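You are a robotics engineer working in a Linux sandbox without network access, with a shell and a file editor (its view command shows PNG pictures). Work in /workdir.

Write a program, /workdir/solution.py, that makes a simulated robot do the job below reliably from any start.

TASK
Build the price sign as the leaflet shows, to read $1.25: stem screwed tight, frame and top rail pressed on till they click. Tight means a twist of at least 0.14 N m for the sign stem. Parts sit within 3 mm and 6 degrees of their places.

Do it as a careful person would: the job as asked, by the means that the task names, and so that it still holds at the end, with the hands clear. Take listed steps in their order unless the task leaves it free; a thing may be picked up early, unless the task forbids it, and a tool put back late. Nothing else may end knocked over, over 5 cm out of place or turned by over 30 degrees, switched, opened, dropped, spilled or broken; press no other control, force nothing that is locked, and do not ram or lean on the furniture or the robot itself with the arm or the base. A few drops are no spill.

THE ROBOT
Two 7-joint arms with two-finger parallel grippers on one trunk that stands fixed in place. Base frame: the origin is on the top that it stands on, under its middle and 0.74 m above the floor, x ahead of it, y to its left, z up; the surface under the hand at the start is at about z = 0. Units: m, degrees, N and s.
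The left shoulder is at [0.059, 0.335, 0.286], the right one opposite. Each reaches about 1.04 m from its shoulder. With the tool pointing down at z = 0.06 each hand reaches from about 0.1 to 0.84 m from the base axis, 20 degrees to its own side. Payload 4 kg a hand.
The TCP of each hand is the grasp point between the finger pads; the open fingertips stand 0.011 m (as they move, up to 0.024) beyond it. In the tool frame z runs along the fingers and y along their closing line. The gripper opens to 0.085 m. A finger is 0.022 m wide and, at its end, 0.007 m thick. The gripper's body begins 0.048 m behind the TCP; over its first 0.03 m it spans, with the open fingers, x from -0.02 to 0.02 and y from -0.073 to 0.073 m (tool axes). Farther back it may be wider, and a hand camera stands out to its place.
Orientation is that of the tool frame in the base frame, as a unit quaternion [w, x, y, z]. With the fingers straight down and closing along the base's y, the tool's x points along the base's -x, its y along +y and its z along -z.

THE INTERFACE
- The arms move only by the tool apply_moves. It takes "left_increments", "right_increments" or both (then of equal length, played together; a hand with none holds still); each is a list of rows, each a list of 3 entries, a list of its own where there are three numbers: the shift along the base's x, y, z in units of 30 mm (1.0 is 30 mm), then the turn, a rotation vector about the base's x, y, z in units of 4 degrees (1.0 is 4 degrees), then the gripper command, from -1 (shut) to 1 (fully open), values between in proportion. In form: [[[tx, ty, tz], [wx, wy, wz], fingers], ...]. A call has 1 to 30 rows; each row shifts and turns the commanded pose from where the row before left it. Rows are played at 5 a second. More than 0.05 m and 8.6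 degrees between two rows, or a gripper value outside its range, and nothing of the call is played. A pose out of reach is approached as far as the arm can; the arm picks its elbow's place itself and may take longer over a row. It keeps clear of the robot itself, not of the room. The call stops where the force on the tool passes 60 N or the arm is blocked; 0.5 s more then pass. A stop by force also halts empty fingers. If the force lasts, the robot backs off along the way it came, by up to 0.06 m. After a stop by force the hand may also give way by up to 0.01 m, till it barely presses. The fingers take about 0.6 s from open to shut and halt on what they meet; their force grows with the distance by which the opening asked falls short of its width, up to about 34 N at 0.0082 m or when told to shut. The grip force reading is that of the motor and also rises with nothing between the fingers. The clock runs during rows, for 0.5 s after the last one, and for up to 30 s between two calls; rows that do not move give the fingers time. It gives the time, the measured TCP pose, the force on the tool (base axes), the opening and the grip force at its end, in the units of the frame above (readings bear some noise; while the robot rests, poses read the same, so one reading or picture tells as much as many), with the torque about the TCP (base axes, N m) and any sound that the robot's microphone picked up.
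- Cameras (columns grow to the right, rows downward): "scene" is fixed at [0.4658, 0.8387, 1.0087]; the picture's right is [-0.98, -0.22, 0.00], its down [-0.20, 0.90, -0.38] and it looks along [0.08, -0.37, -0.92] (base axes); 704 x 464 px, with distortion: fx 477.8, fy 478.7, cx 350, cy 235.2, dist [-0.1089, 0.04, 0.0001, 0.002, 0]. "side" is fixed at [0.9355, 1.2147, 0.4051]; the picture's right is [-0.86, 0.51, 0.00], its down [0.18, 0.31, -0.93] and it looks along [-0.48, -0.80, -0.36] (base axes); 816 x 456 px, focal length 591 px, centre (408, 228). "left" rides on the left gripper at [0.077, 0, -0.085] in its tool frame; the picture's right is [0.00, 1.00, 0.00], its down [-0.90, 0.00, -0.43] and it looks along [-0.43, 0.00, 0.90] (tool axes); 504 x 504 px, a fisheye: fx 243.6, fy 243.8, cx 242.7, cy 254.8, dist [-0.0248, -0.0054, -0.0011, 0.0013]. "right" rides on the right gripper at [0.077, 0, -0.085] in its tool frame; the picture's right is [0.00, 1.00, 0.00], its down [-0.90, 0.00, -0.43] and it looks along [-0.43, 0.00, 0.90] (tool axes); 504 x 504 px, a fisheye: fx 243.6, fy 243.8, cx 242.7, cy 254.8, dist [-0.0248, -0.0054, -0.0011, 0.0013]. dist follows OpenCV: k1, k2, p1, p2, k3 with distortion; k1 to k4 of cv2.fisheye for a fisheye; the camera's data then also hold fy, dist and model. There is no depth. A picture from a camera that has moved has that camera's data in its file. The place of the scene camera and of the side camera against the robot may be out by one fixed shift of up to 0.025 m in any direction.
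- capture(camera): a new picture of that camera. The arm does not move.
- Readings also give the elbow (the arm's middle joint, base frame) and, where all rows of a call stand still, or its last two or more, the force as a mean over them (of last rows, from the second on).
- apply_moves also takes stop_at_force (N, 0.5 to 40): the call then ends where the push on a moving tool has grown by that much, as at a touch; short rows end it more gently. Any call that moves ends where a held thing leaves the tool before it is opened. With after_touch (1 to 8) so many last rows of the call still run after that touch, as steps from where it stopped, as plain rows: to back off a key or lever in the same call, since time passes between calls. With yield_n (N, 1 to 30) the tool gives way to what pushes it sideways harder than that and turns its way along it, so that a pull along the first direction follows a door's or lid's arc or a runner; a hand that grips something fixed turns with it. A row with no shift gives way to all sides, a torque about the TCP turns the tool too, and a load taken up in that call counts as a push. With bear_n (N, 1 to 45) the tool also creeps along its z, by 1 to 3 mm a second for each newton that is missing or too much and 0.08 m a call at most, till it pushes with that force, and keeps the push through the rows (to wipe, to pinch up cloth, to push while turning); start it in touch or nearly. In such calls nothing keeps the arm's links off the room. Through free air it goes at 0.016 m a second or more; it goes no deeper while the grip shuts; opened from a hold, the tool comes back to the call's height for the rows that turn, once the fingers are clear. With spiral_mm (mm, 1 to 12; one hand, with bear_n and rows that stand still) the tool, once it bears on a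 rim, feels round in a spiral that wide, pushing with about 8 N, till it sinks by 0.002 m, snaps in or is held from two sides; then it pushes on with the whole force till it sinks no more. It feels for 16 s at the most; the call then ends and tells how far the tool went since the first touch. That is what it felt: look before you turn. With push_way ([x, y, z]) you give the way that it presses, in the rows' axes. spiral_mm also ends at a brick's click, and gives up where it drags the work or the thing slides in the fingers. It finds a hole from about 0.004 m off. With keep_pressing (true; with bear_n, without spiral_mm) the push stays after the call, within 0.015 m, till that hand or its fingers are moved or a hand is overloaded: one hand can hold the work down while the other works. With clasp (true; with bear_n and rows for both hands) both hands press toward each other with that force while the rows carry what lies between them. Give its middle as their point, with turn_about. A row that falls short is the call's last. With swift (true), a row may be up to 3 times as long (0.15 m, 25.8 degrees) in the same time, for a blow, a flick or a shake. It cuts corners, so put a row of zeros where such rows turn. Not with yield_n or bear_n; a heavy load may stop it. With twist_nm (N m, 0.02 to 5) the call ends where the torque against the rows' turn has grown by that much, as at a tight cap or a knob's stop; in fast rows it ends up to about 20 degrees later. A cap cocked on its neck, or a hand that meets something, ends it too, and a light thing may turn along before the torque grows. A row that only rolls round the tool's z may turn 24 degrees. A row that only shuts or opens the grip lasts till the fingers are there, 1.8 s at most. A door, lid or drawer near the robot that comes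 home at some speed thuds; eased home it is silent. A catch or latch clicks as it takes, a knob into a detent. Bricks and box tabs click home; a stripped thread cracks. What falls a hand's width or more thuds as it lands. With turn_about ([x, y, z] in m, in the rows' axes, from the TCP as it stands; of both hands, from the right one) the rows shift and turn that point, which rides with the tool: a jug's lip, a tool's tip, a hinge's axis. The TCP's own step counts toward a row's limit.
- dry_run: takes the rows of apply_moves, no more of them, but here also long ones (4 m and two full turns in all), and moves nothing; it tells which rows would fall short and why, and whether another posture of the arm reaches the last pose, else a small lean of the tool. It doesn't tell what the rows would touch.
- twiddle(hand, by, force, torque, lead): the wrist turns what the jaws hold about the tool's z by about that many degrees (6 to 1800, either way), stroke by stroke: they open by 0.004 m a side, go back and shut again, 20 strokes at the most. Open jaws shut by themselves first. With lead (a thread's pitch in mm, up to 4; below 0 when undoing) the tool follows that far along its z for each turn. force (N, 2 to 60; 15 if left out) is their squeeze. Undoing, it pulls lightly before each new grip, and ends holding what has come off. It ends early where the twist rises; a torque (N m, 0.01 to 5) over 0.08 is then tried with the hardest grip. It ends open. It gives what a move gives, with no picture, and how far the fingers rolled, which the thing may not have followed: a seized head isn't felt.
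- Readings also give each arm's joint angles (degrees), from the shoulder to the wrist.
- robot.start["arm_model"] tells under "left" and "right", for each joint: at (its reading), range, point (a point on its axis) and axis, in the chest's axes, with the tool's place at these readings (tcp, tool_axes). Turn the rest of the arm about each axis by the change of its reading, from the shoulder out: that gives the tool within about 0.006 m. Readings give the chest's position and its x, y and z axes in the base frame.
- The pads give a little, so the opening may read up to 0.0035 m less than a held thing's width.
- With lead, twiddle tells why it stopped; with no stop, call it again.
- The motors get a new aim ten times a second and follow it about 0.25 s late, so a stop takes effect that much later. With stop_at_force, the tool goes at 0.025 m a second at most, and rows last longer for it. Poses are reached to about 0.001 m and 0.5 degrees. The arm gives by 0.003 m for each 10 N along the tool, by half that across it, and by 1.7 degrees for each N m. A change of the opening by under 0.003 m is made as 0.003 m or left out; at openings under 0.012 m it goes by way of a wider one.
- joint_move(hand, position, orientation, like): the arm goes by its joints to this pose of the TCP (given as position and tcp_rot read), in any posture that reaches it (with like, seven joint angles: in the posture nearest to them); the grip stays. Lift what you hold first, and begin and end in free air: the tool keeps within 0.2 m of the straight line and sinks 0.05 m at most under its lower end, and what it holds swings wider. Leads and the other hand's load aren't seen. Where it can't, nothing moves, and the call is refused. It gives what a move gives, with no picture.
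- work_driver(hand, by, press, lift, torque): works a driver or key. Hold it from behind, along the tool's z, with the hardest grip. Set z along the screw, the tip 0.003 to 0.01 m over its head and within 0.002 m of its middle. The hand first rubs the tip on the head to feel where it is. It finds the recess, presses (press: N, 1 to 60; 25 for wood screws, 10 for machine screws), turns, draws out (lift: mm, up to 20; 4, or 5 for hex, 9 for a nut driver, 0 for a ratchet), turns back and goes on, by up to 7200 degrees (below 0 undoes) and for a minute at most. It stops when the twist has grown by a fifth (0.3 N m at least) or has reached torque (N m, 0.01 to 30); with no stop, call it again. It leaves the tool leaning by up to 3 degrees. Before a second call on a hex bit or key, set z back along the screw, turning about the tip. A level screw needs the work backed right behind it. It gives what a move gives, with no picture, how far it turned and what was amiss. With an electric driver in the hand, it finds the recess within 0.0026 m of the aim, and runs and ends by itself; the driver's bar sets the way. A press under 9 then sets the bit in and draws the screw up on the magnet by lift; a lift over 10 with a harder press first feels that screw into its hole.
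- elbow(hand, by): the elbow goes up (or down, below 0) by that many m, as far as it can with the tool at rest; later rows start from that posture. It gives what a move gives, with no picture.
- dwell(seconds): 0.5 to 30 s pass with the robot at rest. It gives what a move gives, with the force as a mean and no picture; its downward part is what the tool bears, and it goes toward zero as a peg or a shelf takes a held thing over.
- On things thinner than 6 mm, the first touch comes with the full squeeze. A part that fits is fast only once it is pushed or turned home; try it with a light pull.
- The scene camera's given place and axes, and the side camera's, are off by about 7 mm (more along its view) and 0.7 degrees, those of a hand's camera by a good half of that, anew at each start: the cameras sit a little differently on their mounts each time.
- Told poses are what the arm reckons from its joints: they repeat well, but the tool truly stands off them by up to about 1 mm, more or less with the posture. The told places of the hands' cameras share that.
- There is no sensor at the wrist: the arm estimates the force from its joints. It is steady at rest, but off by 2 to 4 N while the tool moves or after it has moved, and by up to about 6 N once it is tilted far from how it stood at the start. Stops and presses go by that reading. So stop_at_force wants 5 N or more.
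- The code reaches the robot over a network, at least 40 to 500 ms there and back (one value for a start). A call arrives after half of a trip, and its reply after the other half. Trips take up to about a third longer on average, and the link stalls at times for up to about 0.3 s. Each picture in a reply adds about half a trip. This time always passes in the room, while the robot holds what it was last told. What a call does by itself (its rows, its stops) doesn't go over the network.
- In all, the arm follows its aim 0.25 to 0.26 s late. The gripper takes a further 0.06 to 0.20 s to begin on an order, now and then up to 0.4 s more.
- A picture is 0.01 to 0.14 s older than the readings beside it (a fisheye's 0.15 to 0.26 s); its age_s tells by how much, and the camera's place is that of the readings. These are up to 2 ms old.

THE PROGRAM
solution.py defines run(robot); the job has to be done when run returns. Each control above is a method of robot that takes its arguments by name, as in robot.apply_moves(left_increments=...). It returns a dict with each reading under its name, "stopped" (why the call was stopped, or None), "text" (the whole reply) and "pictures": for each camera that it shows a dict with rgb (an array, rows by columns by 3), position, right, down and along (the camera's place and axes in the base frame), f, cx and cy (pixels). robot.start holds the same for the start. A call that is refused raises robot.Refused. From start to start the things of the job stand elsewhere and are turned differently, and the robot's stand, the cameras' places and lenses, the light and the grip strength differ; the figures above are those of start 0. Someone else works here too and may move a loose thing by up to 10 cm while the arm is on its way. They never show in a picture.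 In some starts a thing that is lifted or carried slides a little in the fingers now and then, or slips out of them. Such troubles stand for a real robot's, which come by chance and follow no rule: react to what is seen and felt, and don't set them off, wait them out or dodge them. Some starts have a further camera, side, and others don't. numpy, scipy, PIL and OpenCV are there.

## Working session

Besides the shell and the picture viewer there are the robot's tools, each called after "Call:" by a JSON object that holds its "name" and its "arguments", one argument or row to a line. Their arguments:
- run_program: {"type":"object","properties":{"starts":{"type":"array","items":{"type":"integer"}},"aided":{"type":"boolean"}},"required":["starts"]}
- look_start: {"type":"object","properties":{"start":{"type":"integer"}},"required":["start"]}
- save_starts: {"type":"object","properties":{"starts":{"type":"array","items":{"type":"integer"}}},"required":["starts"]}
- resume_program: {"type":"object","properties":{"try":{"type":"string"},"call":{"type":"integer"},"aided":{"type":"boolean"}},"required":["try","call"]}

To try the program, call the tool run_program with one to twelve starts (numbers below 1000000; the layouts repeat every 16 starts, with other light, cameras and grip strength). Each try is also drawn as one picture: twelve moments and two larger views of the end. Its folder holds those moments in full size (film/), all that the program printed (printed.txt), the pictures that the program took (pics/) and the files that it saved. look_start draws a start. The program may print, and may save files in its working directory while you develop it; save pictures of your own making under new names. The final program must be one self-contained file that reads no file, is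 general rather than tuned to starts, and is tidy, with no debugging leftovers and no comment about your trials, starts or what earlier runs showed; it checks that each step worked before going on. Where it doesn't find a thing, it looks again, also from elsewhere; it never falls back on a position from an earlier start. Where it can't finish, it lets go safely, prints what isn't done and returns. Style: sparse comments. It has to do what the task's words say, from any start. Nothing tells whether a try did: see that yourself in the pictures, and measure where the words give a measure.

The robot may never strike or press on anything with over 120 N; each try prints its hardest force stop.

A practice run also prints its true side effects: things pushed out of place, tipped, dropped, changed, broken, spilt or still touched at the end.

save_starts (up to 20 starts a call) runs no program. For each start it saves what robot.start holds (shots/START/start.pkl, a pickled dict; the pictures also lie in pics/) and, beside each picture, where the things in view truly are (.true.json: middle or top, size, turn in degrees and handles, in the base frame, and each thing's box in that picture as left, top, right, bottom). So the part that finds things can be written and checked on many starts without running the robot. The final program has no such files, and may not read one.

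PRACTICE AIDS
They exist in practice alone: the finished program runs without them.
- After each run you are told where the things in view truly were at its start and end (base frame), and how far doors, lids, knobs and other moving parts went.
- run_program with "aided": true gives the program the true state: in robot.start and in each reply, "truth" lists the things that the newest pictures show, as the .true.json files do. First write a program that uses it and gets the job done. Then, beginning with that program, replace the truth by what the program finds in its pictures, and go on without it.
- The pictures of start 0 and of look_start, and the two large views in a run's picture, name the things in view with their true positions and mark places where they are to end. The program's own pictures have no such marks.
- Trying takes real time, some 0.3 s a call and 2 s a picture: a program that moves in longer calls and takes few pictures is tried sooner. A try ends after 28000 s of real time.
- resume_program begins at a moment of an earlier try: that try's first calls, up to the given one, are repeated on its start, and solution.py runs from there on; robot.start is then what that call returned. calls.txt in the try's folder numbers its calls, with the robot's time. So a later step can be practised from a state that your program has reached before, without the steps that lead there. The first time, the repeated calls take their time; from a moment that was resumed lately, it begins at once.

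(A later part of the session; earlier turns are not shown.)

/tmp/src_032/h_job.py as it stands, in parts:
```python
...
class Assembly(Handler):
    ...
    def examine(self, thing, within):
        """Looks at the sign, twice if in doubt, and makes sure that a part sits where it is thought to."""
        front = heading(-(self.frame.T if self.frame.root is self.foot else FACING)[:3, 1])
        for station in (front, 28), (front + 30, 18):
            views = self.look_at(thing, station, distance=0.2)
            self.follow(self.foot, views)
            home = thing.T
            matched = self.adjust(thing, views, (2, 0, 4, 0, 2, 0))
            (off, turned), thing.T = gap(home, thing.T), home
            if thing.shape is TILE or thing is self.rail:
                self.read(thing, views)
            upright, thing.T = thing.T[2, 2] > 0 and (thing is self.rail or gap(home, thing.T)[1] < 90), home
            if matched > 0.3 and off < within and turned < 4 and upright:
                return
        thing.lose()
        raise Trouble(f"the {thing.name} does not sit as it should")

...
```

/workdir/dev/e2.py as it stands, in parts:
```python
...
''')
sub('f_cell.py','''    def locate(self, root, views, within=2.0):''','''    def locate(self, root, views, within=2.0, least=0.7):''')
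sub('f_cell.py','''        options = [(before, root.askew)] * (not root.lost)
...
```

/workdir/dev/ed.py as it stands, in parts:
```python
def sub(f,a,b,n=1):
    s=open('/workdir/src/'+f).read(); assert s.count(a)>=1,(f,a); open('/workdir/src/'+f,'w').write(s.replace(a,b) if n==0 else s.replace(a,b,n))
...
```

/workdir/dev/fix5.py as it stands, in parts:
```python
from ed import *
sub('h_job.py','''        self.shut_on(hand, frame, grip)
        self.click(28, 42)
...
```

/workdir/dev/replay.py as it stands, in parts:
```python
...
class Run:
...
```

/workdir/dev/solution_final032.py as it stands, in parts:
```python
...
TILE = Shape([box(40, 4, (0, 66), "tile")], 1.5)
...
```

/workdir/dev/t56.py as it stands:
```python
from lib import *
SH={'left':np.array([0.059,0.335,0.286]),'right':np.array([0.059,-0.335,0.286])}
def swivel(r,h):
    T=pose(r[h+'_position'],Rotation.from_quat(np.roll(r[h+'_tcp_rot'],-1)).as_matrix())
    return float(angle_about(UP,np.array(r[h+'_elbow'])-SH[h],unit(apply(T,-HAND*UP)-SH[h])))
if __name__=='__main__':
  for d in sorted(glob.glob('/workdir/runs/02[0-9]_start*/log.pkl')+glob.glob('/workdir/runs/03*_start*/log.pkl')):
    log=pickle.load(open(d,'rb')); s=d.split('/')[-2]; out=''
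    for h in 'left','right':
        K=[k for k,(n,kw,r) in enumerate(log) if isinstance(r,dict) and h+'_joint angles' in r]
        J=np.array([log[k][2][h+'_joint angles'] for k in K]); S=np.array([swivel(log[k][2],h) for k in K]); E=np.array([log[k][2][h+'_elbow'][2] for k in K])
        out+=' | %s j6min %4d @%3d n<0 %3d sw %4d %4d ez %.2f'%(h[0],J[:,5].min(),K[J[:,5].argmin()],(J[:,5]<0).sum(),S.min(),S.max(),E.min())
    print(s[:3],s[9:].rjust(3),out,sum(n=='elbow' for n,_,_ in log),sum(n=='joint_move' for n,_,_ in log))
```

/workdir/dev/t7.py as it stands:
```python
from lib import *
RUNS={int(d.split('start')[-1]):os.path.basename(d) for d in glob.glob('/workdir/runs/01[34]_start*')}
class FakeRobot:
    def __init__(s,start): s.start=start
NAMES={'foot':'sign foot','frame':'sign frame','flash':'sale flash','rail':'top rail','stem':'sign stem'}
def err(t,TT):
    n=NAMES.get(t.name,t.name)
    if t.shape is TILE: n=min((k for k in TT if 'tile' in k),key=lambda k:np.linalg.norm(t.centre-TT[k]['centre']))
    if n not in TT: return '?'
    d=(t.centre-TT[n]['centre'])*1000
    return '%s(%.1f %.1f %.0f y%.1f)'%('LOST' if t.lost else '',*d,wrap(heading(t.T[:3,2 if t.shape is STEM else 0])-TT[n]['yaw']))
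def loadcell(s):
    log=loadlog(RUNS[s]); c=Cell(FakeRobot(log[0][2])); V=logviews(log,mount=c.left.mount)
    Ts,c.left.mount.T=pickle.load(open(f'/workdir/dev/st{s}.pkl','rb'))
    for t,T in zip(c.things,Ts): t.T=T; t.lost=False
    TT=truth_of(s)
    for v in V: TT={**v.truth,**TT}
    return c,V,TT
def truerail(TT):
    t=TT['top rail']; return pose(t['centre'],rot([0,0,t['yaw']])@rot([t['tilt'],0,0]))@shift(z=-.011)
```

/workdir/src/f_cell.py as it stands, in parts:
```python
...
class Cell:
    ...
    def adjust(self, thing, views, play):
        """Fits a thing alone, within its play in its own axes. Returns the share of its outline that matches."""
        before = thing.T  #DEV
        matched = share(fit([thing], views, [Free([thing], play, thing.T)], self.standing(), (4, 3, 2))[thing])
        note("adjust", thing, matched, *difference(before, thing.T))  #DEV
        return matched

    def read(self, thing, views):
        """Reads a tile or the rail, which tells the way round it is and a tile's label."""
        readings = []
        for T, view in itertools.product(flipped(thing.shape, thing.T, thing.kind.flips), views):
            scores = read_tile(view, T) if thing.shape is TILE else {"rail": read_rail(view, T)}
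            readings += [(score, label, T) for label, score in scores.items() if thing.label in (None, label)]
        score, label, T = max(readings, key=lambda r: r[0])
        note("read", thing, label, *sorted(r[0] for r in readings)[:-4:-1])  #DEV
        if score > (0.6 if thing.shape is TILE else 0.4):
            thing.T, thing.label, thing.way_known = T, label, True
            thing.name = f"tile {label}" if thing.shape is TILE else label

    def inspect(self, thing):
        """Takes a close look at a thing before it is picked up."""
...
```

```bash
cd /workdir/dev && cat > t61.py <<'E'
from replay import *
import sys
R=Run(sys.argv[1])
for k in range(int(sys.argv[2]),int(sys.argv[3])):
    n,kw,r=R.log[k]
    if isinstance(r,dict) and n!='capture':
        print(k,n,{x:(len(y) if 'incr' in x else y) for x,y in kw.items()},r['left_position'],r['left_force'],r['left_moment'],r['left_width'],r['left_grasp_force'],r['left_joint angles'][-1],(r.get('stopped') or '')[:90],r.get('heard',''))
E
OMP_NUM_THREADS=1 python t61.py 037_start733 60 127; python t56.py | tail -12
```

```text
61 apply_moves {'left_increments': 2} [0.5607, 0.4629, 0.1334] [0.6, 1.5, 0.3] [-0.09, 0.17, 0.08] 0.0452 0.0 -12.6  
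62 apply_moves {'left_increments': 15, 'stop_at_force': 10} [0.561, 0.4628, 0.0722] [0.4, 1.3, 2.2] [-0.11, -0.09, 0.08] 0.0452 0.0 -13.3  
63 twiddle {'hand': 'left', 'by': 720, 'force': 15, 'torque': 0.2, 'lead': 1.25} [0.5602, 0.463, 0.071] [-0.1, 2.3, 0.3] [-0.3, 0.02, -0.01] 0.0353 0.1 142.0  
64 twiddle {'hand': 'left', 'by': 720, 'force': 15, 'torque': 0.2, 'lead': 1.25} [0.5605, 0.4633, 0.0685] [0.4, 0.3, -0.9] [0.02, 0.09, 0.0] 0.0353 0.1 90.0 the twist at the wrist rose to the torque asked for 
65 twiddle {'hand': 'left', 'by': 720, 'force': 15, 'torque': 0.2, 'lead': 1.25} [0.5605, 0.4632, 0.0684] [-1.8, 0.0, 0.0] [0.04, -0.23, -0.07] 0.0353 0.1 92.2 the twist at the wrist rose to the torque asked for 
66 elbow {'hand': 'left', 'by': 0.3} [0.5606, 0.4632, 0.0685] [0.2, 2.7, 0.0] [-0.44, 0.15, 0.1] 0.0353 0.1 109.7  
67 apply_moves {'left_increments': 18} [0.5611, 0.4635, 0.0653] [-1.3, 0.6, 0.3] [-0.07, -0.12, -0.03] 0.0353 0.0 15.3  
68 apply_moves {'left_increments': 1} [0.5612, 0.4631, 0.0654] [-0.4, -1.3, 1.7] [0.0, 0.05, -0.03] 0.0232 35.9 15.3  
69 apply_moves {'left_increments': 13, 'bear_n': 10, 'push_way': [0, 0, -1]} [0.5627, 0.4629, 0.0646] [-0.7, -1.9, 12.0] [-0.17, 0.01, 0.06] 0.0239 35.6 31.2  
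70 apply_moves {'left_increments': 2} [0.5627, 0.4628, 0.0646] [3.7, 0.9, 2.9] [-0.45, 0.15, 0.08] 0.0239 35.6 31.1  
71 apply_moves {'left_increments': 1} [0.5608, 0.4636, 0.0642] [-0.6, 2.0, 0.7] [-0.29, 0.02, 0.06] 0.0445 0.0 31.2  
72 apply_moves {'left_increments': 7} [0.5602, 0.4631, 0.135] [-1.5, 1.1, -0.3] [-0.14, -0.05, -0.08] 0.0445 0.0 28.5  
73 apply_moves {'left_increments': 25} [0.505, 0.4974, 0.1628] [1.1, 1.6, 2.3] [-0.02, 0.39, -0.45] 0.0445 0.1 -15.8  
75 apply_moves {'left_increments': 1} [0.505, 0.4974, 0.163] [0.9, 1.6, 2.2] [-0.03, 0.36, -0.44] 0.0445 0.1 -15.8  
76 apply_moves {'left_increments': 21} [0.5615, 0.4618, 0.1443] [-0.6, 1.4, 0.4] [-0.17, -0.04, 0.07] 0.0448 0.1 10.1  
78 apply_moves {'left_increments': 2} [0.5604, 0.4621, 0.1332] [-2.2, 1.5, -1.3] [-0.2, -0.23, 0.15] 0.0445 0.1 10.6  
79 apply_moves {'left_increments': 15, 'stop_at_force': 10} [0.5616, 0.4622, 0.0729] [-2.5, 1.6, 0.9] [-0.35, -0.32, 0.22] 0.0445 0.2 12.5  
80 twiddle {'hand': 'left', 'by': 720, 'force': 15, 'torque': 0.2, 'lead': 1.25} [0.5609, 0.4631, 0.0727] [-0.1, 0.6, -0.4] [-0.02, 0.06, 0.09] 0.0353 0.1 14.6 the twist at the wrist rose to the torque asked for 
81 elbow {'hand': 'left', 'by': 0.3} [0.561, 0.4633, 0.0727] [-0.4, 1.5, 1.1] [-0.13, 0.11, 0.03] 0.0353 0.2 8.3  
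82 apply_moves {'left_increments': 2} [0.561, 0.4628, 0.0649] [0.0, 1.6, 0.7] [-0.19, 0.26, 0.19] 0.0353 0.2 6.0  
83 apply_moves {'left_increments': 1} [0.5608, 0.4632, 0.0648] [-1.5, 1.8, 0.7] [0.02, 0.02, 0.14] 0.0232 36.2 5.9  
84 apply_moves {'left_increments': 13, 'bear_n': 10, 'push_way': [0, 0, -1]} [0.5621, 0.4633, 0.0641] [-4.4, 1.3, 11.1] [-0.32, -0.34, 0.3] 0.0239 36.1 21.7  
85 apply_moves {'left_increments': 2} [0.5621, 0.4633, 0.0641] [-0.6, 1.8, 2.8] [-0.36, -0.37, 0.25] 0.0239 35.3 21.7  
86 apply_moves {'left_increments': 1} [0.5606, 0.4633, 0.0641] [0.0, -1.3, 2.2] [0.32, -0.07, 0.15] 0.0448 0.0 21.7  
87 apply_moves {'left_increments': 7} [0.5608, 0.4628, 0.1346] [-1.5, 3.2, -0.8] [-0.38, -0.19, -0.07] 0.0448 0.1 20.2  
88 apply_moves {'left_increments': 29} [0.3535, 0.4516, 0.3159] [-1.9, 2.7, -0.7] [-0.34, -0.28, -0.27] 0.0448 0.2 -112.9  
90 apply_moves {'left_increments': 21} [0.4711, 0.3371, 0.3426] [0.2, 0.6, 1.7] [-0.07, 0.19, 0.06] 0.0448 0.1 -38.2  
92 apply_moves {'left_increments': 14} [0.6717, 0.5887, 0.3362] [-1.4, 0.8, 1.0] [-0.08, -0.15, -0.05] 0.0448 0.0 -10.4  
94 apply_moves {'left_increments': 9} [0.5359, 0.7074, 0.3039] [0.0, 2.6, 1.4] [-0.29, 0.22, -0.37] 0.0448 0.0 22.2  
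96 apply_moves {'left_increments': 10} [0.3484, 0.6093, 0.2727] [-0.7, 2.1, 3.2] [-0.09, 0.33, -0.21] 0.0448 0.1 39.7  
98 apply_moves {'left_increments': 13} [0.5057, 0.4962, 0.1616] [-0.3, 3.4, 1.6] [-0.29, 0.27, -0.38] 0.0448 0.1 -21.4  
100 apply_moves {'left_increments': 1} [0.5057, 0.4963, 0.1617] [-0.4, 3.3, 1.5] [-0.29, 0.26, -0.35] 0.0448 0.0 -21.4  
101 apply_moves {'left_increments': 21} [0.5617, 0.463, 0.1433] [0.3, 0.7, 0.7] [-0.07, 0.09, 0.1] 0.0448 0.0 -3.4  
103 apply_moves {'left_increments': 2} [0.5607, 0.4633, 0.1331] [-0.2, 1.3, 1.3] [-0.05, -0.03, -0.02] 0.0448 0.1 -3.2  
104 apply_moves {'left_increments': 15, 'stop_at_force': 10} [0.5605, 0.4628, 0.0719] [-0.3, 0.2, -0.8] [0.04, 0.06, 0.21] 0.0448 0.1 -2.7  
105 twiddle {'hand': 'left', 'by': 720, 'force': 15, 'torque': 0.2, 'lead': 1.25} [0.5607, 0.4632, 0.072] [-1.9, 1.4, 0.6] [-0.07, -0.19, 0.05] 0.0353 0.1 0.0 the twist at the wrist rose to the torque asked for 
106 elbow {'hand': 'left', 'by': 0.3} [0.5607, 0.4632, 0.072] [-1.9, 1.4, 0.6] [-0.06, -0.19, 0.05] 0.0353 0.0 0.0  
107 apply_moves {'left_increments': 2} [0.5609, 0.4634, 0.0648] [-1.1, 1.3, -1.4] [-0.17, -0.21, 0.15] 0.0353 0.1 -2.2  
108 apply_moves {'left_increments': 1} [0.5608, 0.4633, 0.0647] [-1.0, 1.4, -1.0] [-0.19, -0.24, 0.18] 0.0232 36.2 -2.2  
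109 apply_moves {'left_increments': 13, 'bear_n': 10, 'push_way': [0, 0, -1]} [0.5627, 0.4635, 0.0639] [-2.0, 0.5, 8.7] [-0.31, -0.2, 0.29] 0.0239 35.5 13.2  
110 apply_moves {'left_increments': 2} [0.5626, 0.4634, 0.0639] [2.4, 1.4, -0.4] [-0.4, -0.26, 0.28] 0.0239 36.4 13.2  
111 apply_moves {'left_increments': 1} [0.5603, 0.463, 0.0629] [-0.2, 1.1, -1.1] [-0.08, 0.08, 0.15] 0.0448 0.0 13.6  
112 apply_moves {'left_increments': 7} [0.5609, 0.463, 0.1334] [-0.6, 1.9, 0.1] [-0.36, -0.13, -0.02] 0.0448 0.1 13.6  
113 apply_moves {'left_increments': 25} [0.5049, 0.4977, 0.1608] [-1.8, 1.8, 3.2] [0.08, -0.01, -0.25] 0.0448 0.1 -21.6  
115 apply_moves {'left_increments': 1} [0.505, 0.4976, 0.1609] [-1.7, 1.8, 3.1] [0.08, -0.01, -0.25] 0.0448 0.0 -21.6  
116 apply_moves {'left_increments': 21} [0.5613, 0.4609, 0.1424] [-0.8, 1.1, -1.4] [-0.11, -0.13, 0.06] 0.0445 0.0 -4.1  
118 apply_moves {'left_increments': 2} [0.5608, 0.4626, 0.133] [-0.7, 1.9, -0.7] [-0.41, -0.05, 0.08] 0.0448 0.0 -3.9  
119 apply_moves {'left_increments': 15, 'stop_at_force': 10} [0.5604, 0.4624, 0.0714] [-1.8, 1.7, 0.1] [-0.16, -0.09, 0.11] 0.0445 0.1 -3.5  
120 twiddle {'hand': 'left', 'by': 720, 'force': 15, 'torque': 0.2, 'lead': 1.25} [0.5599, 0.463, 0.0717] [-1.0, 0.6, -0.8] [0.06, -0.34, 0.16] 0.0353 0.0 0.5 the twist at the wrist rose to the torque asked for 
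121 elbow {'hand': 'left', 'by': 0.3} [0.5599, 0.4631, 0.0717] [-1.0, 0.7, -0.5] [0.06, -0.32, 0.15] 0.0353 0.0 0.5  
122 apply_moves {'left_increments': 2} [0.5605, 0.4632, 0.0645] [-0.8, 1.0, -0.6] [-0.14, -0.06, 0.04] 0.0353 0.1 -3.4  
123 apply_moves {'left_increments': 1} [0.5606, 0.4631, 0.0647] [-0.5, 1.6, -0.6] [-0.39, -0.08, 0.0] 0.0236 36.0 -3.4  
124 apply_moves {'left_increments': 13, 'bear_n': 10, 'push_way': [0, 0, -1]} [0.5626, 0.4633, 0.0639] [-1.4, -0.2, 8.9] [-0.19, -0.25, 0.42] 0.0239 35.5 12.2  
125 apply_moves {'left_increments': 1} [0.5627, 0.4633, 0.0639] [2.2, -0.3, 3.0] [-0.15, -0.15, 0.35] 0.0239 35.9 12.2  
126 apply_moves {'left_increments': 1} [0.5605, 0.4631, 0.063] [0.1, 1.9, 0.5] [-0.17, 0.13, 0.03] 0.0448 0.1 12.8  
037 711  | l j6min   28 @148 n<0   0 sw  -38   42 ez 0.36 | r j6min   19 @ 47 n<0   0 sw  -21    4 ez 0.40 1 1
037 712  | l j6min   25 @143 n<0   0 sw  -64   38 ez 0.27 | r j6min   19 @ 53 n<0   0 sw  -22    5 ez 0.43 2 1
037 713  | l j6min   17 @113 n<0   0 sw  -27   31 ez 0.41 | r j6min   22 @ 34 n<0   0 sw  -14    6 ez 0.43 2 1
037 714  | l j6min   20 @113 n<0   0 sw  -40   36 ez 0.42 | r j6min   23 @ 54 n<0   0 sw  -19    7 ez 0.40 1 2
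037 715  | l j6min   27 @146 n<0   0 sw  -61   28 ez 0.28 | r j6min    5 @121 n<0   0 sw  -57    2 ez 0.31 2 1
037 716  | l j6min   23 @273 n<0   0 sw  -58   43 ez 0.29 | r j6min   26 @212 n<0   0 sw  -14    0 ez 0.49 1 1
037 717  | l j6min   13 @228 n<0   0 sw  -69   44 ez 0.26 | r j6min   21 @ 36 n<0   0 sw  -20    1 ez 0.50 1 1
037 718  | l j6min   25 @234 n<0   0 sw  -44   27 ez 0.39 | r j6min    5 @102 n<0   0 sw  -65    8 ez 0.30 2 1
037 719  | l j6min   26 @288 n<0   0 sw  -74   29 ez 0.29 | r j6min    5 @ 88 n<0   0 sw  -50   11 ez 0.31 1 1
037 731  | l j6min   26 @125 n<0   0 sw  -58   35 ez 0.30 | r j6min   22 @305 n<0   0 sw  -35    5 ez 0.42 1 3
037 733  | l j6min   14 @282 n<0   0 sw  -66   23 ez 0.27 | r j6min   21 @ 35 n<0   0 sw  -19    1 ez 0.49 4 2
037 735  | l j6min   26 @257 n<0   0 sw  -49   30 ez 0.39 | r j6min    6 @ 86 n<0   0 sw  -47    8 ez 0.31 1 4
```

```bash
cd /workdir/dev && cat > e90.py <<'E'
from ed import *
sub('f_cell.py','''        """Reads a tile or the rail, which tells the way round it is and a tile's label."""''',
'''        """Reads a tile or the rail, which tells the way round it is and a tile's label. Returns how well it reads."""''')
sub('f_cell.py','''            thing.name = f"tile {label}" if thing.shape is TILE else label
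''','''            thing.name = f"tile {label}" if thing.shape is TILE else label
        return score
''')
sub('h_job.py','''            matched = self.adjust(thing, views, (2, 0, 4, 0, 2, 0))
''','''            seen = self.adjust(thing, views, (2, 0, 4, 0, 2, 0)) > 0.3
''')
sub('h_job.py','''            if thing.shape is TILE or thing is self.rail:
                self.read(thing, views)
''','''            if thing.shape is TILE:
                seen |= self.read(thing, views) > 0.85  # glare from behind can eat into its outline
            elif thing is self.rail:
                self.read(thing, views)
''')
sub('h_job.py','''            if matched > 0.3 and off < within''','''            if seen and off < within''')
E
python e90.py && cd .. && python dev/build.py && cd dev && (OMP_NUM_THREADS=1 timeout 500 python mock.py 3 | tail -5); cd .. && python dev/build.py final && wc solution.py && grep -n "DEV\|note(\|open(\|pickle" solution.py; diff dev/solution_final032.py solution.py
```

```text
2036 lines
== 3
  MOCK BUMP left rail 316
The sign is built.
   OK [] calls 358 pics 79 sim 718 cpu 109
1951 lines
  1951  12780 101411 solution.py
634,635c634,635
< def likeliest(body, views, blockers, poses):
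<     """Of these poses near a body's own, the one whose outline lies best on the edges of its colour."""
---
> def agreement(body, views, blockers, poses):
>     """For each of these poses near a body's own, how well its outline lies on the edges of its colour."""
645c645,649
<     return poses[scores.argmax()]
---
>     return scores
> 
> 
> def likeliest(body, views, blockers, poses):
>     return poses[agreement(body, views, blockers, poses).argmax()]
858a863
>         least_bend = angle(along, out) - angle(fore, out)  # at none, a swing of the elbow may flip the wrist over
860c865
<                j7 / 165, back / 0.85]
---
>                j7 / 165, back / 0.85, np.maximum(0, 19 - least_bend) / 14]
934c939
<     def call(self, control, **arguments):
---
>     def call(self, control, aim=None, **arguments):
937,938c942
<         if reply["stopped"] or control != "apply_moves":
<             self.aim = self.T
---
>         self.aim = self.T if aim is None or reply["stopped"] else aim
956,957c960
<             self.aim = part[-1]
<             reply = self.call("apply_moves", **{self.name + "_increments": rows}, **options)
---
>             reply = self.call("apply_moves", part[-1], **{self.name + "_increments": rows}, **options)
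970a974,975
>                 if self.tangled():
>                     break
972c977
<             if abs(self.reading("joint angles")[0]) > 115:
---
>             if self.tangled() or abs(self.reading("joint angles")[0]) > 115:
983a989,993
>     def tangled(self):
>         """Whether the wrist has flipped over, or the hand falls short of its aim with nothing in its way."""
>         short = np.greater(gap(self.T, self.aim), (0.02, 8)).any() and np.linalg.norm(self.reading("force")) < 12
>         return short or self.reading("joint angles")[5] < -20
> 
1239c1249
<         """Reads a tile or the rail, which tells the way round it is and a tile's label."""
---
>         """Reads a tile or the rail, which tells the way round it is and a tile's label. Returns how well it reads."""
1247a1258
>         return score
1267a1279,1281
>             if thing is self.stem:  # its shiny edges fit about as well either way round
>                 thing.T = max(flipped(STEM, thing.T, [Y]),
>                               key=lambda T: agreement(Body(STEM, T), views, self.standing([thing]), T[None])[0])
1655c1669
<             if self.right.reading("joint angles")[2] < 25:  # from there the elbow would drift toward the wall
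---
>             if not 25 < self.right.reading("joint angles")[2] < 60:  # from there the elbow would drift to a side
1772c1786
<             matched = self.adjust(thing, views, (2, 0, 4, 0, 2, 0))
---
>             seen = self.adjust(thing, views, (2, 0, 4, 0, 2, 0)) > 0.3
1774c1788,1790
<             if thing.shape is TILE or thing is self.rail:
---
>             if thing.shape is TILE:
>                 seen |= self.read(thing, views) > 0.85  # glare from behind can eat into its outline
>             elif thing is self.rail:
1777c1793
<             if matched > 0.3 and off < within and turned < 4 and upright:
---
>             if seen and off < within and turned < 4 and upright:
```

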